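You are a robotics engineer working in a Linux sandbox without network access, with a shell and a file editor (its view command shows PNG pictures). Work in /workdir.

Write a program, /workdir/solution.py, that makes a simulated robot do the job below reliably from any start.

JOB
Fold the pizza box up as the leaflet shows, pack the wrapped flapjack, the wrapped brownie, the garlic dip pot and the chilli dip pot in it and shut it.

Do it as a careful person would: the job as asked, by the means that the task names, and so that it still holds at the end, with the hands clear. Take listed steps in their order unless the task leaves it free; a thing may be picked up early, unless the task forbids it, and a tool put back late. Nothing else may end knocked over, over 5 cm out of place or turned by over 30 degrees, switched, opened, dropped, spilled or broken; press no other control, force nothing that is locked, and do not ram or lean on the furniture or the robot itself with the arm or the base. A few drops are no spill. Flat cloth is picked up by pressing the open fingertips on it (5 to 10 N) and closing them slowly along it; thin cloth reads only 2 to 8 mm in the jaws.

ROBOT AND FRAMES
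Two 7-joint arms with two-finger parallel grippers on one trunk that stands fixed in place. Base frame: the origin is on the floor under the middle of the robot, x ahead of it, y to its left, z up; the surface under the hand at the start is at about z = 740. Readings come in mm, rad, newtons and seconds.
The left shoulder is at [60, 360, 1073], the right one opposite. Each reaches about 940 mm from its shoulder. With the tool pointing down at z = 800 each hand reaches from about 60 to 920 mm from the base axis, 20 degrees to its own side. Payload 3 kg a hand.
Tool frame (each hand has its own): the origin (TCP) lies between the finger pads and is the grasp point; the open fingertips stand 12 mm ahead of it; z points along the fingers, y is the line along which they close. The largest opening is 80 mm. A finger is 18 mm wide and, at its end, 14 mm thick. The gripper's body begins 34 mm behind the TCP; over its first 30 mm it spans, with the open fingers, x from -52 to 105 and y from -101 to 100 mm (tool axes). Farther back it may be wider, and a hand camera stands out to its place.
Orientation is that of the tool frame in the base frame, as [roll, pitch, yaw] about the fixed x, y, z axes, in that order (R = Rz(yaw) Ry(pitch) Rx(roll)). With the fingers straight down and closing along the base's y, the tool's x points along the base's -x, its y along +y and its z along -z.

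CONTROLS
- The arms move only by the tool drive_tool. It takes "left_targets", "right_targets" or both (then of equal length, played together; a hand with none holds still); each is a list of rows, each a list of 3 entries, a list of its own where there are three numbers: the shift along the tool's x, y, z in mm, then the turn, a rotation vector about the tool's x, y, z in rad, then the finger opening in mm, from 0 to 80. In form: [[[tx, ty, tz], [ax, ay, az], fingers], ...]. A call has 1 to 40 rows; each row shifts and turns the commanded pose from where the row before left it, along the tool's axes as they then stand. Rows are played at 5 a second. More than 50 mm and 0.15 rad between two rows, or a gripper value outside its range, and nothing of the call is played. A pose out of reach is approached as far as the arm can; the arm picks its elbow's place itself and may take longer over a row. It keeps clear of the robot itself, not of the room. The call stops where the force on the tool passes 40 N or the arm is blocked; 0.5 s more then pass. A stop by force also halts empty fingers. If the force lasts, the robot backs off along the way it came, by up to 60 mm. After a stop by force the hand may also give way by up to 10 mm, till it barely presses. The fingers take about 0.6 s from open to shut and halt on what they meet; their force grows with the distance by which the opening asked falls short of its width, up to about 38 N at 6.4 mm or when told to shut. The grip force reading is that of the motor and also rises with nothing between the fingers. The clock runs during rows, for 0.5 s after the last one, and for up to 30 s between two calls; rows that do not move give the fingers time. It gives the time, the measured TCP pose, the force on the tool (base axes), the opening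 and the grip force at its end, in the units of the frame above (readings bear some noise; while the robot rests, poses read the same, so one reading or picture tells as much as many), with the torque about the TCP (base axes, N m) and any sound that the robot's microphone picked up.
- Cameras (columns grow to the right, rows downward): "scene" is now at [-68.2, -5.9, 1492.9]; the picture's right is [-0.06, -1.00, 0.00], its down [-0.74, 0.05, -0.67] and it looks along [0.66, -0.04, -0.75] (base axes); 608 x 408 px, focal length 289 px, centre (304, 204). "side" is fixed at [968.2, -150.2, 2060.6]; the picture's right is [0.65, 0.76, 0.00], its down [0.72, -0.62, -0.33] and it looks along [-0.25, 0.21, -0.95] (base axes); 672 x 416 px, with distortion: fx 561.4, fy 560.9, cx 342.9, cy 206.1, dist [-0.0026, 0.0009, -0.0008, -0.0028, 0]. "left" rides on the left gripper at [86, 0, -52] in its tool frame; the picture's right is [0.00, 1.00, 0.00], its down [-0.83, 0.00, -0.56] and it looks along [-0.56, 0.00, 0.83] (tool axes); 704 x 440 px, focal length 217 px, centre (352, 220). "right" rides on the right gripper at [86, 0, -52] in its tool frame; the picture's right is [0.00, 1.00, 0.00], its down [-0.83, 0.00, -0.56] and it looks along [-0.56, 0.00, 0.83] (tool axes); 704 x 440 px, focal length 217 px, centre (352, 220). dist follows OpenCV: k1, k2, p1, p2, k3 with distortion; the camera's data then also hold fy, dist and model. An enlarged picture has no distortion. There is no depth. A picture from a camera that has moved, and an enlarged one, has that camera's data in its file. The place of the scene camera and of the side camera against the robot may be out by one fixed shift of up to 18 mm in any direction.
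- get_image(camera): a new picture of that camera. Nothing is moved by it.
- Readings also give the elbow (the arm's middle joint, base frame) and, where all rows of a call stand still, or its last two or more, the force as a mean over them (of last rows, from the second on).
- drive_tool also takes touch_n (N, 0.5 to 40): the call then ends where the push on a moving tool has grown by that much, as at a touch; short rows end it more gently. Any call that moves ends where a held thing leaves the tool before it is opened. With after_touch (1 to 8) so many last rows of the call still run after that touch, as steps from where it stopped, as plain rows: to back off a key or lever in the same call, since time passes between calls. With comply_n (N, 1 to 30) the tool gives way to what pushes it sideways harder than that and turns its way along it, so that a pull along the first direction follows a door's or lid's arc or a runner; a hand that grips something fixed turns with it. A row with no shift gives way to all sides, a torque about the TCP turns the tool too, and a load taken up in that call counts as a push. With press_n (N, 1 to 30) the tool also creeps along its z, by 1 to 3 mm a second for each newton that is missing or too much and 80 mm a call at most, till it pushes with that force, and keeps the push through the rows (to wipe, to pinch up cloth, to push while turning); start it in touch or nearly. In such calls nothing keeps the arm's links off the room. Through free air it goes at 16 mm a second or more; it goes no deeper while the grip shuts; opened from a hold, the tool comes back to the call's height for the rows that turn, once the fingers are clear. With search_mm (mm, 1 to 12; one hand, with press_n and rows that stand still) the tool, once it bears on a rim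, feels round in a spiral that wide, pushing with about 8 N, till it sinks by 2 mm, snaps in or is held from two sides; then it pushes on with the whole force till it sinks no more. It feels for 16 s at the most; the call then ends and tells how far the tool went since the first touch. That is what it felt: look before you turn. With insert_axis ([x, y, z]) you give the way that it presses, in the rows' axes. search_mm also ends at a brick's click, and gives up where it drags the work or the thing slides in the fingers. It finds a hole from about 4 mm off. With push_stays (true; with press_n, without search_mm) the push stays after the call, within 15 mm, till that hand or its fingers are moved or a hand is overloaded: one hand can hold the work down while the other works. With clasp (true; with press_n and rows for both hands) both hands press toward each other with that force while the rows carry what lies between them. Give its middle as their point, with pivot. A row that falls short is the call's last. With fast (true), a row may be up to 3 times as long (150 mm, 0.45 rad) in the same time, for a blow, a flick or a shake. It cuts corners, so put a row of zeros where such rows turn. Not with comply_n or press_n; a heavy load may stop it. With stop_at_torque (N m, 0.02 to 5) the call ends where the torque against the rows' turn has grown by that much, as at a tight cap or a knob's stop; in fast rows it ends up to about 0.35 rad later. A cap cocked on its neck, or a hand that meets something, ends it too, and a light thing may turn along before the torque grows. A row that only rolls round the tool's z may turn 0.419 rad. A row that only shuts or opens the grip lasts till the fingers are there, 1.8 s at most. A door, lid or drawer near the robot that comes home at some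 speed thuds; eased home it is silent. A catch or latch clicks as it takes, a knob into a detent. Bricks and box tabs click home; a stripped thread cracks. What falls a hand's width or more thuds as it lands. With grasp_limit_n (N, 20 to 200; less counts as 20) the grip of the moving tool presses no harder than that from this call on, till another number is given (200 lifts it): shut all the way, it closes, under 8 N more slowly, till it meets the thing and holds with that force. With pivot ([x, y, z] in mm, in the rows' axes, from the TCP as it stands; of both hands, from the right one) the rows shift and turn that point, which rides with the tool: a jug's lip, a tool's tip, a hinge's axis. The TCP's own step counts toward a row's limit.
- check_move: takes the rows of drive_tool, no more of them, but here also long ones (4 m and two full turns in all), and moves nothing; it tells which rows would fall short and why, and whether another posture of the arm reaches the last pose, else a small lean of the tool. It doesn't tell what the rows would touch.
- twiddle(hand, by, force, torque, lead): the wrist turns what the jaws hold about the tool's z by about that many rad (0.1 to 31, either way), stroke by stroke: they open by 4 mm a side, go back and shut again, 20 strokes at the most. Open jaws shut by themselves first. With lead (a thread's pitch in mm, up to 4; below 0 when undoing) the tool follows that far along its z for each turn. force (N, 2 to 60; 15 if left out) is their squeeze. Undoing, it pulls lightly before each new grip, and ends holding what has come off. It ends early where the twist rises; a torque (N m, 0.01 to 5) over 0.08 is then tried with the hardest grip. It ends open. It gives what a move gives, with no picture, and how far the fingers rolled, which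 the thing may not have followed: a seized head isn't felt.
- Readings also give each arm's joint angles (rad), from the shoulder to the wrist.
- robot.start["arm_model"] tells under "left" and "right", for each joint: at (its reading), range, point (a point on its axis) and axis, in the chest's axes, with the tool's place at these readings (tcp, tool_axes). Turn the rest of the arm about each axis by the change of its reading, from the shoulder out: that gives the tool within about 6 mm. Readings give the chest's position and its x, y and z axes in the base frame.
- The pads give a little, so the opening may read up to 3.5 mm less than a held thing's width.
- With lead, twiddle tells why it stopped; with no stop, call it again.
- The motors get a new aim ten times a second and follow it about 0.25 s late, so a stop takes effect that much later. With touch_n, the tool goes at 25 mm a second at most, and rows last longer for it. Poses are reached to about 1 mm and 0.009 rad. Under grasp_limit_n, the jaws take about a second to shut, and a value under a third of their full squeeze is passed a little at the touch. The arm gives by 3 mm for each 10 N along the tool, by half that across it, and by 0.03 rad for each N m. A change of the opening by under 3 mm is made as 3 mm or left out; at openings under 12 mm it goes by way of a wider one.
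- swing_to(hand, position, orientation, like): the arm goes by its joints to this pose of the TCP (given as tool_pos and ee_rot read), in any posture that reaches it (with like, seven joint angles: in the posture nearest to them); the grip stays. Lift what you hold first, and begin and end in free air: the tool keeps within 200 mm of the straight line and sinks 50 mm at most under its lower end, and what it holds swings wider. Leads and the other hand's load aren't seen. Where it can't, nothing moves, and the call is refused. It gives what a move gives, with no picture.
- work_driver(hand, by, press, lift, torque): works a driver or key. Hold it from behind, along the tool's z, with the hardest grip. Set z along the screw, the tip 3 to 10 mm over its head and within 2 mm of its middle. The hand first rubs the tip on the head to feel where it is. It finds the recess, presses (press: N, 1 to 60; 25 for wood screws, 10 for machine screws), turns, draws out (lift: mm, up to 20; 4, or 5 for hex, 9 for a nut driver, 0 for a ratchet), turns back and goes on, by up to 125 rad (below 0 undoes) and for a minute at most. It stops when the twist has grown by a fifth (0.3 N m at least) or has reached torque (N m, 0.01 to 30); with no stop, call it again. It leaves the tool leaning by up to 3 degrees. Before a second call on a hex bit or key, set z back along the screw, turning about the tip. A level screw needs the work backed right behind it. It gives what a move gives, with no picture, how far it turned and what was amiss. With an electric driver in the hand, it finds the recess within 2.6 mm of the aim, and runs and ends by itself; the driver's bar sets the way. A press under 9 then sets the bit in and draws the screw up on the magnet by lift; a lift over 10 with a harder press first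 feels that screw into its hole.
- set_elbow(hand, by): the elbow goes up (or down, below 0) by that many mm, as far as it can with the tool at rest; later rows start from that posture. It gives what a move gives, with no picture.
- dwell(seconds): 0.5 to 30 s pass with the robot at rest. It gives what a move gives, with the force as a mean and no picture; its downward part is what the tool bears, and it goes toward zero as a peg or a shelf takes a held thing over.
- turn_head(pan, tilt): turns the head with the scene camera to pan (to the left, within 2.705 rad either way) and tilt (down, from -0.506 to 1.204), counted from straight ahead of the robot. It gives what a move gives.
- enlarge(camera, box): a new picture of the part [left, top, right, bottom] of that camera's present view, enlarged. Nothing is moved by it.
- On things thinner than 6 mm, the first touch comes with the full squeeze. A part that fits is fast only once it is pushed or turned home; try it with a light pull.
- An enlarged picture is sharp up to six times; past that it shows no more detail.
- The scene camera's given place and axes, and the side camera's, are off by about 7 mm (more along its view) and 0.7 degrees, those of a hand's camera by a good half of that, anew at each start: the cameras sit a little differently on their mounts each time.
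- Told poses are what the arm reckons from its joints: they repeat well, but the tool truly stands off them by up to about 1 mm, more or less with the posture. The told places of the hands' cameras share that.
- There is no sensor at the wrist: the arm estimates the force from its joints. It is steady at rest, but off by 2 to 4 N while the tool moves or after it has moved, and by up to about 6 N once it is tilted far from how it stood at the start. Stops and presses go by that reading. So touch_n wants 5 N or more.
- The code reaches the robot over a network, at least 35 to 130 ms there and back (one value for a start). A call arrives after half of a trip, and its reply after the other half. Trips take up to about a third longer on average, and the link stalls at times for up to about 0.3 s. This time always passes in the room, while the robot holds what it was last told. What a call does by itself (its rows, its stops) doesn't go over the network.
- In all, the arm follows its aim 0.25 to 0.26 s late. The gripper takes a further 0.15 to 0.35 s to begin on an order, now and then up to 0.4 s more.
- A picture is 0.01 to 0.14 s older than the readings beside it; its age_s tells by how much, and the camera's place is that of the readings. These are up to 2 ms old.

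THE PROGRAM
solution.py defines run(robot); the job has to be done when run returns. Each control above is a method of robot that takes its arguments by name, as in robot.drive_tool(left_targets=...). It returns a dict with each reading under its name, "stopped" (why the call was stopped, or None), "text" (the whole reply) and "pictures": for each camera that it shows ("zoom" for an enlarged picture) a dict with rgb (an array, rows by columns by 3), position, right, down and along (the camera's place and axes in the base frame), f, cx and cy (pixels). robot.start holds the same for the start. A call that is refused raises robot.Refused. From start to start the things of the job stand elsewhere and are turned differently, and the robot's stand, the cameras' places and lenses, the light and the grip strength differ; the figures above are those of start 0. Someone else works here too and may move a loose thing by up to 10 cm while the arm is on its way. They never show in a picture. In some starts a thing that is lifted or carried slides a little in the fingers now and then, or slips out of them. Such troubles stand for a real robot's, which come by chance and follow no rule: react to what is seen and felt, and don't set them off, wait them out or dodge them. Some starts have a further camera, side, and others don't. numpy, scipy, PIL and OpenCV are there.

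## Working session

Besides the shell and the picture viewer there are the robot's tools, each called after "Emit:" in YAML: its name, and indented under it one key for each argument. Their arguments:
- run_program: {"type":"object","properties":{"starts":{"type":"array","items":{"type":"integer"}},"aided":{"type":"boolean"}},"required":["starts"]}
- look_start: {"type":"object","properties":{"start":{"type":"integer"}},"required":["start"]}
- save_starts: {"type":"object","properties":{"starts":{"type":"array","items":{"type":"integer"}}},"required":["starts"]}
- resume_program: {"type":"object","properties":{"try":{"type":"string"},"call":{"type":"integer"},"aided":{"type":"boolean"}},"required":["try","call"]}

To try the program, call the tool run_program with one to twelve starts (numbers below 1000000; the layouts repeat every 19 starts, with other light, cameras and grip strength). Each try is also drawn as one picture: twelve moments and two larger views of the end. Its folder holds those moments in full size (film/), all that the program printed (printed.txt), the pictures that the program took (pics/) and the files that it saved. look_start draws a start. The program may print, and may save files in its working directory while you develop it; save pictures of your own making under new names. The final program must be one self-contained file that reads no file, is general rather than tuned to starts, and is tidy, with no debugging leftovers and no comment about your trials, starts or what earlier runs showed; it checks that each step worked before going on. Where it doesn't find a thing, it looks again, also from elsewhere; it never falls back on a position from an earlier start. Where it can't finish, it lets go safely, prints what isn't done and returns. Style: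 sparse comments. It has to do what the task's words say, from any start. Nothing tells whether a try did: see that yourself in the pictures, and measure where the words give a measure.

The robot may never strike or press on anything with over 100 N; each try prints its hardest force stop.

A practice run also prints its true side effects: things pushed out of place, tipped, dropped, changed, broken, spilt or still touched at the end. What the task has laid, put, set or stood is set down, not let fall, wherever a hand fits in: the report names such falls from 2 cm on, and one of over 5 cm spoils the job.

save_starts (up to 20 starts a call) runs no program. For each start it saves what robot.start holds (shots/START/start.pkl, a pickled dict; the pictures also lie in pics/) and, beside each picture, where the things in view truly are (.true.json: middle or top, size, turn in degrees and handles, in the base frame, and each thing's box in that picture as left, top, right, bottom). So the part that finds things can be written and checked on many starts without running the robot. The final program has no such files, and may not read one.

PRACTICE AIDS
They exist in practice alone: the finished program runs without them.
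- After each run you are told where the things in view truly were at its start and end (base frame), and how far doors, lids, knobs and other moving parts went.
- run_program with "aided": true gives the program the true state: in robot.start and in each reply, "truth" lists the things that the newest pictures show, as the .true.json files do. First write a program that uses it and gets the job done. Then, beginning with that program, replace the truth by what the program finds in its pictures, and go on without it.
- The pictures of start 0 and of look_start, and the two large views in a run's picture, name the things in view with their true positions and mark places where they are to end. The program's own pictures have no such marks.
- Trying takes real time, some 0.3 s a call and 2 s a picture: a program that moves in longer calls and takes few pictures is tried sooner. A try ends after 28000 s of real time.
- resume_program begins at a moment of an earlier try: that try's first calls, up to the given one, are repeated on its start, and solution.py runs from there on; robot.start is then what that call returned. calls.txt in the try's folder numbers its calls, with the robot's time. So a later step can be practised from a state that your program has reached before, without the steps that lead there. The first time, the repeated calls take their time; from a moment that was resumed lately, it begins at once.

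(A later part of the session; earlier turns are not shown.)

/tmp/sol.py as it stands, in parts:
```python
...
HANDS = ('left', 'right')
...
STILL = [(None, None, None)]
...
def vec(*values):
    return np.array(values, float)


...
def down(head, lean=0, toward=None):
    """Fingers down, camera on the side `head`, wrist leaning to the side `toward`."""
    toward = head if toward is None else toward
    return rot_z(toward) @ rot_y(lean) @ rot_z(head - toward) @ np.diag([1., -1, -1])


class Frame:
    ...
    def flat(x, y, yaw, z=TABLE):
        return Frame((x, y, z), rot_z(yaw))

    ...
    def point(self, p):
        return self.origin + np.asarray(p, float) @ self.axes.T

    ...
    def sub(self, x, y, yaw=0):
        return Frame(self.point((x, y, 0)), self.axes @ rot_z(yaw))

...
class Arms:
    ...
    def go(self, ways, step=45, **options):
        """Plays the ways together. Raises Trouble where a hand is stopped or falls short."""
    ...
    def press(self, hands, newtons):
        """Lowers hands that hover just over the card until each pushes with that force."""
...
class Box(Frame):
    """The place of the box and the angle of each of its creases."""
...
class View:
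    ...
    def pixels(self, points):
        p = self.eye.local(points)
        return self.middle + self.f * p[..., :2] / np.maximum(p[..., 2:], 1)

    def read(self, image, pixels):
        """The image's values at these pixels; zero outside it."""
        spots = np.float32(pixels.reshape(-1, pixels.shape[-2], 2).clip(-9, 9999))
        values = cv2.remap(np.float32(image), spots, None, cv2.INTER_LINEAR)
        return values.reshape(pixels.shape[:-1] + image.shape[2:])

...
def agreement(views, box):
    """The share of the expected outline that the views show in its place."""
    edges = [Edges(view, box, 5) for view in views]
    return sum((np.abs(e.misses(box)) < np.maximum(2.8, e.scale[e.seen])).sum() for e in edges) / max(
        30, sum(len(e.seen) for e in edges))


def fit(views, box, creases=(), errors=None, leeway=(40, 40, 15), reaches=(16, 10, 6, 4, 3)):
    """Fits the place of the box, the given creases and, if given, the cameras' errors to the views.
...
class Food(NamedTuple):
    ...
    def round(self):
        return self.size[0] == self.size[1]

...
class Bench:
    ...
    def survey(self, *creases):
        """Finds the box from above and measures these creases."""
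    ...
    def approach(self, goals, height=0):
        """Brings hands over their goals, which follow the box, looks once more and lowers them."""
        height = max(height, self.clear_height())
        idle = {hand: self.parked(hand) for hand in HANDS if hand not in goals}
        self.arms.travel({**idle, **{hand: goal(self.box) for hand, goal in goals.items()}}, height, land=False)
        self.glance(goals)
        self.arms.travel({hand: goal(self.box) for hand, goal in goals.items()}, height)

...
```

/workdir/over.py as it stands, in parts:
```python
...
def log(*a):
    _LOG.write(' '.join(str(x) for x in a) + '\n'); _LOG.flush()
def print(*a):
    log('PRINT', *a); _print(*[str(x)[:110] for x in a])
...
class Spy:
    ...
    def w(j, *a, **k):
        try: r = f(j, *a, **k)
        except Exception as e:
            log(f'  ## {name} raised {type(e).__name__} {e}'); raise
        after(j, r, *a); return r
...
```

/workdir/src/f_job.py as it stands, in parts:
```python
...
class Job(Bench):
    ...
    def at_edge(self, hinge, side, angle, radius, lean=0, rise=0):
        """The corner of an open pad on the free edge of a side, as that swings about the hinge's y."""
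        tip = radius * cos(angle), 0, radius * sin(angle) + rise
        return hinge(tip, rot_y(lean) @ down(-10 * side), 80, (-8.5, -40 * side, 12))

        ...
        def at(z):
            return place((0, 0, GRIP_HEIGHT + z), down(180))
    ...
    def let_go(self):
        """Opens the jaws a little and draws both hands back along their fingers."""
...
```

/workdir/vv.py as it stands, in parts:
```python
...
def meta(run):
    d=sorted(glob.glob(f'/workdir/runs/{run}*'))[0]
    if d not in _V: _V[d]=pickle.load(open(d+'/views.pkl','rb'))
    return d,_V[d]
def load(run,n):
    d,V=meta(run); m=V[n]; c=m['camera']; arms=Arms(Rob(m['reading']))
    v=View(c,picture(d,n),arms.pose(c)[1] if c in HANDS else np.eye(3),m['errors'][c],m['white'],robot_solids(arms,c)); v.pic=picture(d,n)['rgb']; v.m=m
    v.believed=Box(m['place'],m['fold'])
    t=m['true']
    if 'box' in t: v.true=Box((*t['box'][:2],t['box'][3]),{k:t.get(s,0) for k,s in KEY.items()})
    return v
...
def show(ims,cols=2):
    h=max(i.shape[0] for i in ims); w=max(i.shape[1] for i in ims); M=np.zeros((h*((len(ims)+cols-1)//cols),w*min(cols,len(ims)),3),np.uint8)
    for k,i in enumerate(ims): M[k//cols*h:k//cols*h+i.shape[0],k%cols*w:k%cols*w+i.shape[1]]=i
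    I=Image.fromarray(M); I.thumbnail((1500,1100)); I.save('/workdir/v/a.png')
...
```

```bash
cd /workdir && for s in 9 14; do grep -A4 -m1 "STOP" runs/055_start$s/log.txt | sed -E 's/ +/ /g' | cut -c1-520; done; grep -h "STOP" runs/05[2-5]*/log.txt | grep -v "left the tool" | sed -E 's/ +/ /g; s/STOP.*\(([a-z]+) hand\).*limit at ([0-9]+) N.*/\1 \2/' | cut -c1-150; grep -l "passed its limit" runs/0[0-4]*/*.txt | head -30 | tr '\n' ' '; grep -hoE "limit at [0-9]+ N" runs/*/printed.txt runs/*/log.txt | sort | uniq -c
```

```text
[49 72] ease_side:855 r[-114 -114 75]F[ 0 -1 -1]o80 STOP stopped in row 12 (left hand): the force on the tool passed its limit at 47 N (the readings are from ['stopped in row 12 (left hand): the force on the tool passed its limit at 47 N (the readings are from after the stop); the commanded pose is now the measured one'] 
PRINT first side eased: stopped in row 12 (left hand): the force on the tool passed its limit at 47 N (the readings are from after the stop); the commanded pose is now the measured one
[50 74] let_go:1187 l[109 -16 4]F[ 0 -1 -1]o14 r[-115 -114 75]F[-1 -1 -1]o80 box=[554 283 742 84 0]
[51 75] let_go:1191 l[113 -15 54]F[0 0 0]o14 
[52 76] let_go:1191 r[-119 -115 125]F[ 0 -1 0]o80 
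[38 49] ease_side:855 (lF[-1 3 13]) r[-116 -112 71]F[0 0 0]o80 STOP stopped in row 12 (left hand): the force on the tool passed its limit at 111 N (the readings are fro ['stopped in row 12 (left hand): the force on the tool passed its limit at 111 N (the readings are from after the stop); the commanded pose is now the measured one'] 
PRINT first side eased: stopped in row 12 (left hand): the force on the tool passed its limit at 111 N (the readings are from after the stop); the commanded pose is now the measured one
[39 51] let_go:1187 l[108 -18 4]F[-2 0 2]o24 r[-116 -112 71]F[ 1 -1 0]o80 
[40 52] let_go:1191 l[111 -16 53]F[ 0 -1 -1]o24 
[41 54] let_go:1191 r[-120 -112 121]F[ 1 0 -2]o80 
[63 90] raise_side:854 r[-120 -113 9]F[0 0 0]o80 left 40
[77 117] raise_side:854 r[-120 -116 6]F[0 0 0]o80 left 40
[245 388] travel:189<approach:749 l[32 68 16]F[-1 -2 -1]o0 r[ -20 -199 2]F[ 0 -1 -1]o10 right 42
[79 114] ease_side:854 r[-129 -35 3]F[ 0 -1 0]o80 left 40
[38 49] ease_side:855 (lF[-1 3 13]) r[-116 -112 71]F[0 0 0]o80 left 111
[173 260] raise_front:945 r[ -20 -193 2]F[-1 1 3]o0 right 40
[49 72] ease_side:855 r[-114 -114 75]F[ 0 -1 -1]o80 left 47
[112 168] travel:189<approach:754 l[ 23 -70 6]F[0 1 1]o0 r[-145 -113 12]F[-1 -2 -1]o80 left 40
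[152 227] travel:189<approach:754 l[143 99 17]F[ 0 0 -1]o0 r[ -2 -55 5]F[ 0 -1 0]o10 right 40
runs/013_start16/log.txt runs/016_start13/log.txt runs/027_start7/log.txt runs/028_start7/log.txt runs/029_start13/log.txt runs/031_start13/log.txt runs/034_start7/log.txt runs/036_start7/log.txt runs/046_start7/log.txt runs/047_start7/log.txt runs/048_start7/log.txt       4 limit at 111 N
     42 limit at 40 N
      6 limit at 42 N
      2 limit at 44 N
     10 limit at 47 N
      4 limit at 52 N
      2 limit at 53 N
     10 limit at 54 N
      2 limit at 55 N
      2 limit at 56 N
      4 limit at 57 N
      2 limit at 58 N
      2 limit at 68 N
      2 limit at 73 N
```

```bash
cd /workdir && grep -m3 -E "== (survey|glance)" runs/055_start14/log.txt | sed -E 's/ +/ /g'; cat > x1.py <<'EOF'

def _run(robot):
    j = Job(robot); j.box = Box((587.5, 201.5, 91.5), {}); arms = j.arms
    for c in j.errors: j.errors[c] = ERR[c]
    j.survey()
    side = 1; holder, worker = HANDS[::side]
    def holding(box, z): return box.sub(91.5 * side, -15, 90 - 90 * side)((15, 0, z), down(0, 4), 0)
    def arc(box, angle, gap, rise=-1): return j.at_edge(box.sub(91.5 * side, -72, 90 + 90 * side), -side, angle, 222.3 + gap, angle / 4, rise)
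    for push, mode in ((6, 'steps'), (6, 'drop'), (10, 'steps'), (10, 'drop'), (6, 'drop')):
        log('#### try', push, mode)
        try:
            j.approach({holder: lambda box: holding(box, 10), worker: lambda box: arc(box, 0, 12, 12)})
            arms.press([holder], 16); box = j.box
            arms.go({worker: [arc(box, 0, 6, 4)] + [arc(box, 0, gap, -1.5) for gap in (5, 0, -push)] + STILL}, step=5)
            if mode == 'steps':
                for a in (1, 3, 6, 10, 13, 16, 19, 22): arms.go({worker: [arc(box, a, -push)] + STILL * 2}, step=9)
            else:
                arms.go({worker: [arc(box, a, -push) for a in (1, 2, 3.5, 5, 7.5, 10, 12.5, 15, 17.5)] + STILL * 2})
            arms.go({worker: [arc(box, 22 if mode == 'steps' else 17.5, 14)] + STILL * 3}, step=8)
        except Trouble as t:
            j.let_go()
import pickle as _p
ERR = ERRS
EOF
python3 - <<'EOF'
import pickle,zlib
S=pickle.loads(zlib.decompress(open('/workdir/runs/055_start14/states.pkl','rb').read()))
e=S['first side eased'][1]['d']['errors']
s=open('/workdir/x1.py').read().replace('ERRS',repr({k:v.round(2).tolist() for k,v in e.items()})).replace('= ERR[c]','= vec(*ERR[c])')
open('/workdir/x1.py','w').write(s)
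EOF
./build dev extra=x1.py
```

```text
 == survey @19 [620.7 212.9 128.4] err [-0.3 -0.1 0.4] [0.97] 
 == glance @22 [620.5 212.3 128.4] err [-0.5 -0.7 0.4] [0.96] 
 == survey @30 [587.2 201.5 91.3] err [ 0.2 -0.5 0.3] [0.95] 
```

Emit:
resume_program:
  try: "055_start14"
  call: 30
  aided: true

```text
start 14: the program ran to its end; ended at 127 s after 66 calls; force stops 1, the hardest at 40 N; side effects: pizza box right side is still touched; picture: runs/056_start14/film.png
truly, at the start (base frame, mm): pizza box middle [621.0, 213.0, 741.0], turned 128.0 degrees; wrapped flapjack middle [616.0, -192.0, 761.0], turned 4.0 degrees; pizza box inside top [620.0, 212.0, 743.0], turned 128.0 degrees; wrapped brownie middle [611.0, -116.0, 763.0], turned 4.0 degrees; garlic dip pot middle [580.0, -276.0, 765.0], turned 4.0 degrees; chilli dip pot middle [664.0, -270.0, 765.0], turned 4.0 degrees; pizza box back wall middle [530.0, 141.0, 741.0], turned to 0.0 degrees (shut 90.0, open 0.0); pizza box right back ear middle [461.0, 228.0, 741.0], turned to 0.0 degrees (shut 90.0, open 0.0); pizza box right side middle [552.0, 300.0, 741.0], turned to 0.0 degrees (shut 90.0, open 0.0); green board middle [616.0, -193.0, 745.0], turned 4.0 degrees; pizza box left back ear middle [599.0, 54.0, 741.0], turned to 0.0 degrees (shut 90.0, open 0.0); small flame crown middle [565.0, -410.0, 757.0], turned -90.0 degrees; pizza box left side middle [690.0, 126.0, 741.0], turned to 0.0 degrees (shut 90.0, open 0.0); pizza box lid middle [443.0, 71.0, 741.0], turned to 0.0 degrees (shut 90.0, open 0.0); pizza box front wall middle [712.0, 285.0, 741.0], turned to -0.0 degrees (shut 90.0, open 0.0); pizza box right lid wing middle [377.0, 150.0, 741.0], turned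 to 0.0 degrees (shut 90.0, open 0.0)
truly, at the end (base frame, mm): pizza box middle [591.0, 206.0, 743.0], turned 92.0 degrees; wrapped flapjack middle [616.0, -192.0, 761.0], turned 4.0 degrees; pizza box inside top [590.0, 206.0, 744.0], turned 92.0 degrees; wrapped brownie middle [611.0, -116.0, 763.0], turned 4.0 degrees; garlic dip pot middle [580.0, -276.0, 765.0], turned 4.0 degrees; chilli dip pot middle [664.0, -270.0, 765.0], turned 4.0 degrees; pizza box right side middle [587.0, 317.0, 741.0], turned to 0.8 degrees (shut 90.0, open 0.0); pizza box left front ear middle [713.0, 100.0, 745.0], turned to 0.7 degrees (shut 90.0, open 0.0); pizza box right front ear middle [704.0, 322.0, 742.0], turned to 0.6 degrees (shut 90.0, open 0.0); pizza box right back ear middle [471.0, 312.0, 742.0], turned to 1.4 degrees (shut 90.0, open 0.0); pizza box left side middle [596.0, 95.0, 745.0], turned to 1.2 degrees (shut 90.0, open 0.0); pizza box front wall middle [707.0, 211.0, 743.0], turned to 0.7 degrees (shut 90.0, open 0.0); pizza box wall top middle [730.0, 212.0, 743.0], turned to -0.1 degrees (shut 90.0, open 0.0); pizza box inner wall middle [753.0, 213.0, 744.0], turned to -0.0 degrees (shut 90.0, open 0.0); pizza box back wall middle [475.0, 202.0, 743.0], turned to -0.0 degrees (shut 90.0, open 0.0); pizza box left back ear middle [480.0, 91.0, 745.0], turned to -0.0 degrees (shut 90.0, open 0.0)
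truly, parts that move: pizza box back wall turns from 90 (shut) to 0 (open) degrees: 0 at the start, 0 to 5 on the way, -0 at the end; pizza box right back ear turns from 90 (shut) to 0 (open) degrees: 0 at the start, 0 to 1.4 on the way, 1.4 at the end; pizza box right side turns from 90 (shut) to 0 (open) degrees: 0 at the start, 0 to 18.9 on the way, 0.8 at the end; pizza box left back ear turns from 90 (shut) to 0 (open) degrees: 0 at the start, -0.1 to 0.1 on the way, -0 at the end; pizza box left side turns from 90 (shut) to 0 (open) degrees: 0 at the start, 0 to 2.6 on the way, 1.2 at the end; pizza box lid turns from 90 (shut) to 0 (open) degrees: 0 at the start, 0 to 0 on the way, 0 at the end; pizza box front wall turns from 90 (shut) to 0 (open) degrees: -0 at the start, -0 to 0.7 on the way, 0.7 at the end; pizza box right lid wing turns from 90 (shut) to 0 (open) degrees: 0 at the start, 0 to 0.7 on the way, 0.6 at the end
```

```bash
cd /workdir && W=140 ./R 056 "####" END | grep -vE "travel|glance|let_go|END" | sed -E 's/<?_?run:[0-9]*//g; s/\[[0-9]+ [0-9]+\] //; s/press:[0-9]+//'
```

```text
#### try 6 steps
 l[108 -16 4]F[-1 2 6]o0 
 l[108 -16 4]F[0 5 15]o0 
(lF[1 4 14]) r[-129 -114 0]F[-8 -1 4]o80 
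(lF[2 4 14]) r[-130 -113 2]F[-7 -2 -1]o80 
(lF[2 4 14]) r[-129 -114 9]F[-5 -2 -2]o80 box=[588 203 745 91 2] Rs=2.1
(lF[3 4 15]) r[-128 -114 20]F[-6 0 -1]o80 box=[588 203 750 91 5] Rs=5.0 Bw=1.6
(lF[2 4 14]) r[-127 -114 35]F[-6 -1 -1]o80 box=[588 204 756 91 9] Rs=8.6
(lF[2 4 15]) r[-125 -114 47]F[-7 -2 -2]o79 box=[588 205 761 91 12] Rs=10.5
(lF[3 4 16]) r[-122 -114 58]F[-7 -2 -1]o80 box=[588 206 766 91 14] Ls=1.6
(lF[2 3 14]) r[-115 -112 69]F[0 0 -1]o80 box=[589 202 741 92 0] Rs=-0.0 Bw=0.0
(lF[2 3 14]) r[-111 -113 79]F[1 0 -1]o80 
(lF[2 3 14]) r[-129 -112 87]F[1 -1 0]o80 
#### try 6 drop
 l[109 -16 4]F[0 0 6]o0 
 l[108 -16 4]F[1 3 15]o0 
(lF[2 1 14]) r[-130 -115 1]F[-9 1 4]o80 
(lF[5 2 16]) r[-121 -114 64]F[-9 -2 0]o80 box=[589 207 768 92 16] Rs=13.2 Bw=3.5
r[-123 -112 64]F[0 0 0]o80 STOP stopped in row 3 (left hand): the force on the tool passed its limit at 40 N (the readings are from 
#### try 10 steps
 l[106 -16 4]F[0 3 7]o0 
 l[106 -16 4]F[1 3 13]o0 
(lF[5 2 13]) r[-128 -116 1]F[-14 -2 3]o80 box=[591 206 742 92 0]
(lF[7 2 14]) r[-127 -116 3]F[-10 -2 -1]o80 
(lF[7 2 14]) r[-127 -116 11]F[-10 -3 -1]o80 box=[591 207 746 92 3] Rs=2.7
(lF[7 2 14]) r[-126 -116 22]F[-10 -3 -1]o80 box=[591 207 751 92 6] Rs=5.5 Bw=1.6
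(lF[8 2 14]) r[-124 -116 37]F[-10 -2 -1]o80 box=[591 208 757 92 9] Rs=9.1
(lF[7 2 14]) r[-122 -115 48]F[-10 -3 -1]o80 box=[591 209 761 92 12] Rs=11.9 Bw=3.4
(lF[8 2 14]) r[-119 -116 60]F[-12 -2 -1]o80 box=[591 210 766 92 15] Rs=13.9
(lF[8 2 15]) r[-116 -116 70]F[-11 -4 0]o80 box=[591 211 771 92 18]
(lF[8 2 14]) r[-112 -115 81]F[-10 -3 1]o80 box=[591 213 775 92 21] Rs=18.9 Bw=5.0
(lF[5 1 13]) r[-127 -112 88]F[2 0 0]o80 box=[591 205 743 92 1] Rs=0.6 Bw=-0.0
#### try 10 drop
 l[107 -15 4]F[0 3 9]o0 Rs=1.4
 l[107 -15 4]F[0 5 15]o0 
(lF[4 3 14]) r[-127 -116 0]F[-13 -3 2]o80 
(lF[7 3 14]) r[-115 -115 64]F[-8 -3 0]o79 box=[592 212 770 92 18] Rs=17.5 Bw=4.8
(lF[4 2 13]) r[-134 -113 71]F[1 0 0]o80 box=[592 206 743 92 1] Rs=0.7 Bw=0.0
#### try 6 drop
 l[108 -16 4]F[0 3 9]o0 box=[591 205 744 92 2] Rs=1.6
 l[108 -16 4]F[0 4 15]o0 
(lF[3 4 15]) r[-130 -116 0]F[-10 -1 3]o80 
(lF[5 4 16]) r[-117 -115 64]F[-5 -2 -1]o80 box=[591 211 771 92 18] Rs=16.2 Bw=4.3
(lF[4 3 15]) r[-134 -113 70]F[2 0 -1]o80 box=[591 206 743 92 1] Rs=0.8 Bw=-0.0
```

```bash
cd /workdir && grep "out of reach" runs/055_start9/log.txt | head -1 | cut -c100-420; W=210 ./S 055_start1/ "food @|####" | sed -n '1,4p;/packed/,$p' | head -14; W=200 ./S 055_start14 | sed -n '/rolled/,$p'
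```

```text
ached as far as the arm can: row 1 (row 1: the arm can't take that pose from this posture; short by 0.0 mm and 0.052 rad)"] 
--- runs/055_start1/
 == food @12 wrapped flapjack [576.5 -166.7 750. -45.] err [2.5 1.3 -7.] [0.89]
 == food @13 wrapped brownie [526.4 -225.8 750. -30.] err [0.4 2.2 8.] [0.85]
 == food @14 garlic dip pot [657.5 -130. 750. 0.] err [0.5 1. 38.] [0.9]
#### wrapped flapjack packed @260 t=417.5
 == food @262 wrapped flapjack None [0.3, 0.31, 0.34]
 == food @263 wrapped flapjack [576.5 -166.7 750. -45.] err [2.5 1.3 -7.] [0.88]
 == food @265 wrapped flapjack None [0.29, 0.3, 0.33]
 == food @266 wrapped flapjack [576.5 -166.7 750. -45.] err [2.5 1.3 -7.] [0.88]
 == food @268 wrapped flapjack None [0.32, 0.35, 0.34]
 == food @269 wrapped flapjack [576.5 -166.7 750. -45.] err [2.5 1.3 -7.] [0.89]
 == food @271 wrapped flapjack None [0.3, 0.31, 0.33]
 == food @272 wrapped flapjack [576.5 -166.7 750. -45.] err [2.5 1.3 -7.] [0.88]
 == food @281 wrapped flapjack None [0.3, 0.31, 0.33]
#### front wall rolled over @192 t=286.7
 == glance @195 [595.3 172.8 -6.] err [-0.7 -1.2 0.] [0.99] 
[205 309] roll_front:973 r[-48 -86 12]F[-1 1 0]o21 STOP stopped in row 1 (right hand): the held thing left the tool; the commanded pose is now the measured ['stopped in row 1 (right hand): the held th
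[212 318] latch_tabs:991<roll_front:976 r[-49 -94 15]F[-1 1 2]o12 ['heard: click, click'] 
 == survey @217 [597. 172.9 -6.] err [-0. -0.1 0.] [0.97] Fw 92/89.3 
#### back wall up @217 t=324.5
 == move to [480 70 5] margin [-113.] -> [37.4] edge 296.0
 == glance @219 [597.2 169.5 -6.1] err [0.2 -3.5 -0.1] [0.94] 
 == survey @227 [479.7 69.9 4.9] err [-0.3 -0.1 -0.1] [0.99] 
 == glance @229 [480.4 73. 4.8] err [0.4 3. -0.2] [0.99] 
 == survey @238 [479.5 72.5 4.8] err [0.5 -0.5 -0.2] [0.96] Bw 31/32.5 
#### first wing in @238 t=362.4
 == glance @241 [479.5 73. 5.3] err [0.5 0. 0.3] [0.97] 
 == survey @259 [477.5 72.4 4.4] err [0.5 -0.6 -0.6] [0.93] Rw 100/98.1 
#### second wing in @259 t=394.0
 == glance @262 [477.1 71.8 4.5] err [0.1 -1.2 -0.5] [0.85] 
 == survey @280 [488.3 74.2 6.4] err [0.3 -0.8 0.4] [0.98] Lw 94/98.8 
#### flap in @280 t=427.0
 == glance @282 [488.4 73.5 6.6] err [0.4 -1.5 0.6] [0.99] 
 == survey @292 [485.4 74.1 6.2] err [0.4 0.1 0.2] [0.94] Fl 76/63.8 
#### wrapped flapjack packed @292 t=451.6
 == food @294 wrapped flapjack [616.5 -192.1 750. 4.] err [0.5 -0.1 0.] [0.91, 0.93, 0.86]
 == glance @300 [484.1 82.3 6.3] err [-0.9 8.3 0.3] [0.96] 
 == food @308 wrapped flapjack [440.5 108.1 742.8 96.3] err [-0.5 0.1 0.3] [0.91, 0.92]
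#### wrapped brownie packed @308 t=474.7
 == food @310 wrapped brownie [611.5 -115.1 750. 4.] err [0.5 0.9 0.] [0.95, 0.96, 0.86]
 == glance @316 [484.3 82.1 6.3] err [-0.7 8.1 0.3] [0.83] 
 == food @324 wrapped brownie [524.9 55.9 742.8 96.3] err [-0.1 0.9 -0.7] [0.91, 0.92]
#### garlic dip pot packed @324 t=496.8
 == food @326 garlic dip pot None [0.0, 0.01, 0.01]
 == food @327 garlic dip pot [602.5 -202.5 750. 0.] err [0.5 0.5 0.] [0.92]
 == food @329 garlic dip pot [602. -203. 750. 0.] err [0. 0. 0.] [0.87, 0.89, 0.77]
 == glance @335 [484.8 76.3 6.3] err [-0.2 2.3 0.3] [0.74] 
 == food @343 garlic dip pot [453.6 22. 742.8 69.3] err [-0.4 -0. 70.3] [0.93, 0.94]
#### chilli dip pot packed @343 t=520.5
 == food @345 chilli dip pot [664. -269. 750. 0.] err [0. 1. -4.] [0.91, 0.92, 0.78]
 == glance @351 [484. 82.9 6.3] err [-1. 8.9 0.3] [0.82] 
 == food @359 chilli dip pot [510. 132.4 742.8 60.3] err [-0. 0.4 65.3] [0.93, 0.93]
#### food counted @359 t=541.6
 == food @361 wrapped flapjack [440.9 108.8 742.8 96.3] err [-0.1 0.8 0.3] [0.89, 0.91]
 == food @363 wrapped brownie [525.2 56.3 742.8 96.3] err [0.2 1.3 -0.7] [0.9, 0.92]
 == food @365 garlic dip pot [454. 21.7 742.8 69.3] err [0. -0.3 70.3] [0.92, 0.94]
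 == food @367 chilli dip pot [509.8 133.1 742.8 60.3] err [-0.2 1.1 65.3] [0.93, 0.93]
#### lid shut @367 t=551.0
 == glance @370 [484.8 74.6 6.4] err [-0.2 0.6 0.4] [0.86] 
 == survey @391 [484.4 76.5 6.1] err [0.4 0.5 0.1] [0.98] Bw 89/86.8 Lid 92/93.5 
PRINT The box is folded, packed and shut.
END 593.6 cpu 21 {'box': array([484., 76., 741., 6., 0.]), 'wrapped flapjack': array([440., 110., 754., 96., 0.]), 'wrapped brownie': array([525., 58., 756., 97., 0.]), 'garlic dip pot': array([453., 
```

```bash
cd /workdir && python3 - <<'EOF'
from vv import *
v=load('055_start1/',262); w=load('055_start14',294)
print(v.white,w.white,v.m['food'])
for x in (v,w):
    t=x.m['true']['wrapped flapjack']; F=Frame.flat(*t[:2],t[3],750)
    P=F.point([(x_,y_,22) for x_ in(-40,0,40) for y_ in (-17,0,17)]); print(x.read(x.rgb,x.pixels(P)).round(2).tolist())
show([v.pic,w.pic])
EOF
```

```text
Traceback (most recent call last):
  File "<stdin>", line 2, in <module>
  File "/workdir/vv.py", line 19, in load
    d,V=meta(run); m=V[n]; c=m['camera']; arms=Arms(Rob(m['reading']))
        ~~~~^^^^^
  File "/workdir/vv.py", line 16, in meta
    if d not in _V: _V[d]=pickle.load(open(d+'/views.pkl','rb'))
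                                      ~~~~^^^^^^^^^^^^^^^^^^^^^
NotADirectoryError: [Errno 20] Not a directory: '/workdir/runs/055_start1/calls.txt/views.pkl'
```

View /workdir/v/a.png

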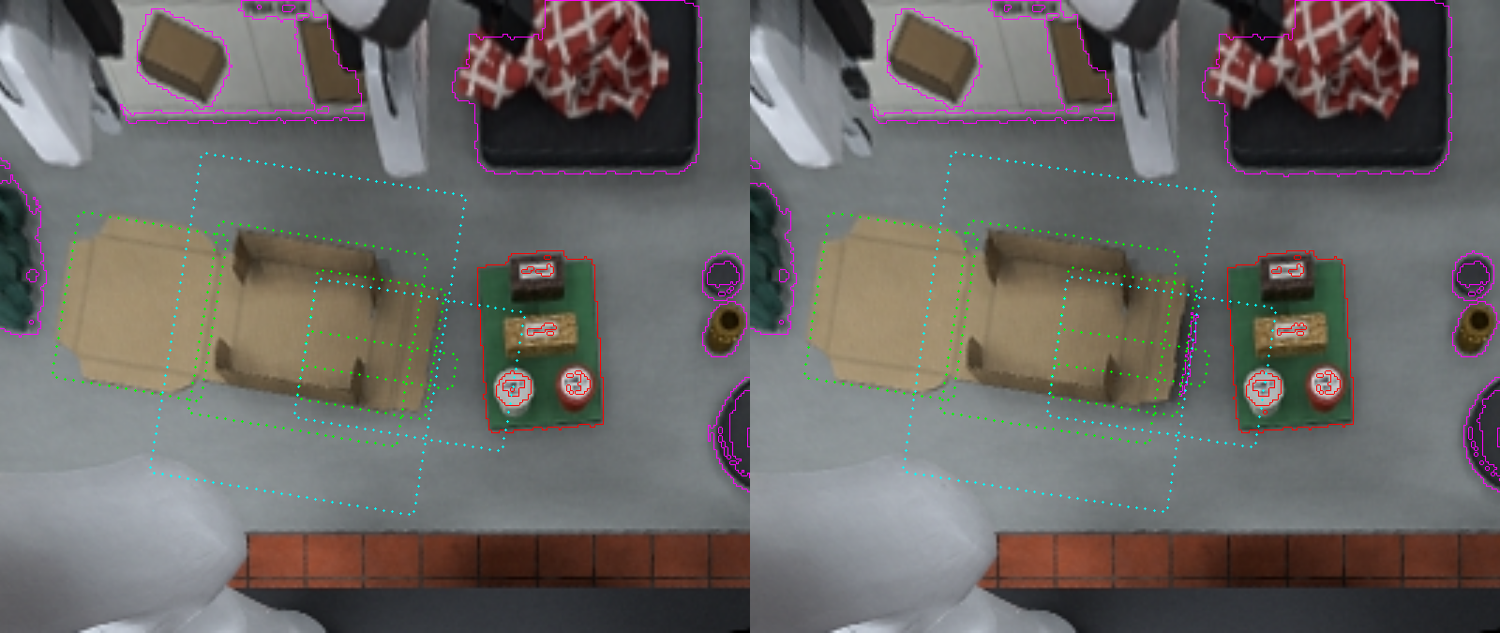

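```bash
cd /workdir && python3 - <<'EOF'
from vv import *
v=load('055_start1',262); w=load('055_start14',294)
print(v.white,w.white)
for x in (v,w):
    t=x.m['true']['wrapped flapjack']; F=Frame.flat(*t[:2],t[3],750)
    P=F.point([(x_,y_,22) for x_ in(-40,0,40) for y_ in (-17,17)]); print(x.read(x.rgb,x.pixels(P)).astype(float).round(2).tolist())
show([v.pic[100:,150:550],w.pic[100:,150:550]])
EOF
```

```text
[127.7 130.9 125.6] [162.9 160.4 147.8]
[[1.09, 0.78, 0.45], [1.27, 0.98, 0.57], [1.25, 0.99, 0.78], [1.91, 1.78, 1.79], [1.9, 1.77, 1.7], [1.83, 1.6, 1.36]]
[[1.19, 0.85, 0.41], [1.22, 0.92, 0.45], [1.21, 0.88, 0.47], [1.29, 0.98, 0.57], [1.22, 0.97, 0.61], [1.38, 1.17, 0.85]]
```

View /workdir/v/a.png

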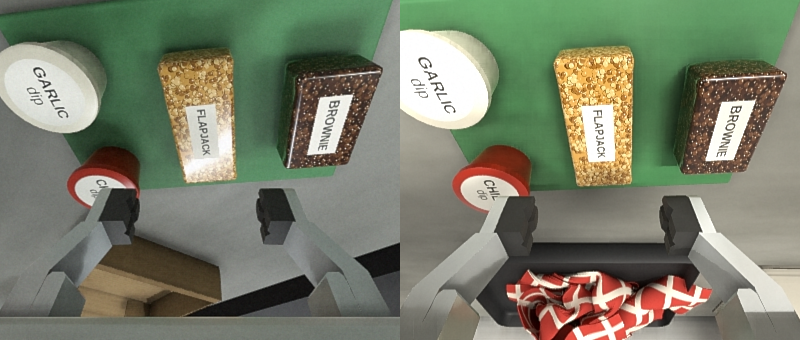

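```bash
cd /workdir && cat > gl.py <<'EOF'
from vv import *
for run in sys.argv[1].split(','):
    d,V=meta(run); ns=[n for n in sorted(V) if 'glance' in V[n]['where']]; groups=[]
    for n in ns:
        if groups and groups[-1][-1]==n-1: groups[-1].append(n)
        else: groups.append([n])
    o=[]
    for g in groups:
        vs=[load(run,n) for n in g]; b=vs[0].believed
        f,_=fit(vs,b,list(b.fold),leeway=(4,4,1.5),reaches=(10,6,4,3))
        sh=[agreement(vs,fit(vs,b.at(b.place+s),list(b.fold),leeway=(4,4,1.5),reaches=(10,6,4,3))[0]) for s in ((30,0,0),(0,30,0))]
        o.append(f'{g[0]}:{agreement(vs,b):.2f}>{agreement(vs,f):.2f} d{norm((f.place-b.place)*(1,1,2.3)):.0f} ({max(sh):.1f})')
    print(run,*o,sep=' | ')
EOF
python3 gl.py 055_start1,055_start14,055_start9
```

```text
055_start1 | 21:0.96>0.96 d0 (1.0) | 32:1.00>1.00 d0 (1.0) | 47:0.96>0.97 d1 (1.0) | 62:0.94>0.94 d1 (0.6) | 82:1.00>1.00 d1 (1.0) | 100:0.96>1.00 d2 (0.4) | 110:0.95>0.99 d0 (0.8) | 126:0.91>0.94 d0 (0.8) | 142:1.00>1.00 d2 (0.4) | 153:1.00>0.99 d0 (0.5) | 165:1.00>0.99 d2 (0.8) | 188:0.48>0.99 d4 (0.3) | 198:0.97>0.99 d1 (0.4) | 209:0.97>0.98 d2 (1.0) | 230:0.88>0.90 d2 (0.9) | 250:0.91>0.93 d2 (0.9)
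055_start14 | 21:0.99>0.96 d1 (1.0) | 32:0.99>0.99 d1 (1.0) | 47:0.99>0.99 d1 (1.0) | 62:1.00>1.00 d0 (1.0) | 77:0.96>0.98 d1 (0.4) | 96:0.99>0.99 d0 (1.0) | 115:0.89>0.99 d2 (0.4) | 125:0.93>0.98 d1 (0.9) | 142:0.90>0.93 d1 (0.9) | 158:1.00>1.00 d1 (0.3) | 169:0.99>0.99 d1 (0.6) | 182:0.99>1.00 d1 (0.5) | 194:1.00>0.98 d2 (0.8) | 219:0.60>0.99 d3 (0.3) | 229:0.59>0.99 d2 (0.4) | 240:0.94>0.97 d1 (1.0) | 261:0.86>0.86 d1 (0.9) | 282:0.97>0.98 d2 (0.9) | 299:0.55>0.99 d4 (0.4) | 315:0.83>0.97 d5 (0.3) | 334:0.65>0.96 d8 (0.4) | 350:0.53>0.90 d2 (0.6) | 369:0.62>0.97 d9 (0.5)
055_start9 | 21:1.00>0.95 d1 (1.0) | 32:0.96>0.95 d1 (0.5) | 43:0.97>0.96 d1 (0.9) | 59:0.95>0.92 d1 (0.9) | 74:0.85>0.86 d2 (0.5) | 89:0.83>0.85 d2 (0.4) | 110:0.95>0.97 d1 (0.6) | 121:0.93>0.97 d1 (0.6) | 140:0.99>1.00 d2 (0.4) | 150:0.93>0.93 d2 (0.8) | 161:0.94>0.93 d2 (0.8) | 178:0.92>0.94 d0 (0.7) | 194:1.00>1.00 d2 (0.3) | 205:0.99>0.99 d0 (0.5) | 218:0.99>0.99 d1 (0.7) | 245:0.53>0.83 d1 (0.8)
```

```bash
cd /workdir && python3 - <<'EOF'
s=open('gl.py').read()
i=s.index("        sh="); j=s.index("    print(run")
s=s[:i]+"""        t=vs[0].true.place; e=lambda x:norm((x.place-t)[:2])
        o.append(f'{g[0]}:{e(b):.0f}>{e(f):.0f} {agreement(vs,f):.2f}') if max(e(b),e(f))>1.9 or agreement(vs,f)<.85 else 0
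"""+s[j:]
open('gl.py','w').write(s)
EOF
python3 gl.py 055_start1,055_start14,055_start9
```

```text
055_start1 | 100:1>2 1.00 | 188:1>3 0.99 | 209:2>1 0.98
055_start14 | 219:0>3 0.99 | 229:0>2 0.99 | 282:1>2 0.98 | 299:0>4 0.99 | 315:8>4 0.97 | 334:8>3 0.96 | 350:2>3 0.90 | 369:9>1 0.97
055_start9 | 32:2>1 0.95 | 43:2>1 0.96 | 59:2>1 0.92 | 89:2>1 0.85 | 121:3>1 0.97 | 140:3>1 1.00 | 150:1>2 0.93 | 194:1>3 1.00 | 218:1>2 0.99 | 245:14>15 0.83
```

```bash
cd /workdir && W=150 ./R 055_start9 "out of reach" END | cut -c1-150 | head -16
```

```text
[236 369] latch_tabs:994<roll_front:976 r[-48 -92 17]F[2 0 0]o30 ["right hand out of reach, approached as far as the arm can: row 1 (row 1: the arm ca
PRINT front wall rolled over: a pose is out of reach
[237 371] let_go:1187 l[30 220 100]F[0 -1 -1]o14 r[-48 -92 17]F[2 0 -1]o44 
[238 372] let_go:1191 l[30 236 147]F[-2 0 -2]o14 
[239 374] let_go:1191 r[-49 -87 62]F[1 0 -2]o44 
[240 377] travel:189<survey:727 l[-14 78 250]F[1 0 -1]o14 r[32 -201 246]F[1 0 0]o44 
 == survey @243 [529.6 336.8 -8.8] err [2.6 13.8 0.2] [0.77] Fw 41/89.4 
[244 382] travel:189<approach:752 l[30 61 78]F[0 -1 -1]o0 r[-50 -96 72]F[1 0 0]o80 
 == glance @246 [531.2 349.2 -9.2] err [4.2 26.2 -0.2] [0.76] 
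[247 384] travel:189<approach:754 l[30 62 9]F[0 1 0]o0 r[-49 -92 23]F[1 -1 1]o80 box=[528 323 741 -9 0]
[248 386] press:209<hold_base:933 l[30 62 5]F[-4 -1 13]o0 box=[530 323 741 -9 0]
[249 387] press:215<hold_base:933 l[30 62 5]F[-6 -2 17]o0 
[250 390] roll_front:961 (lF[-1 6 15]) r[-49 -74 23]F[1 0 0]o48 box=[537 350 741 -13 0] In=99.0
Traceback (most recent call last):
 File "solution.py", line 1371, in run
 try: _run(spy)
```

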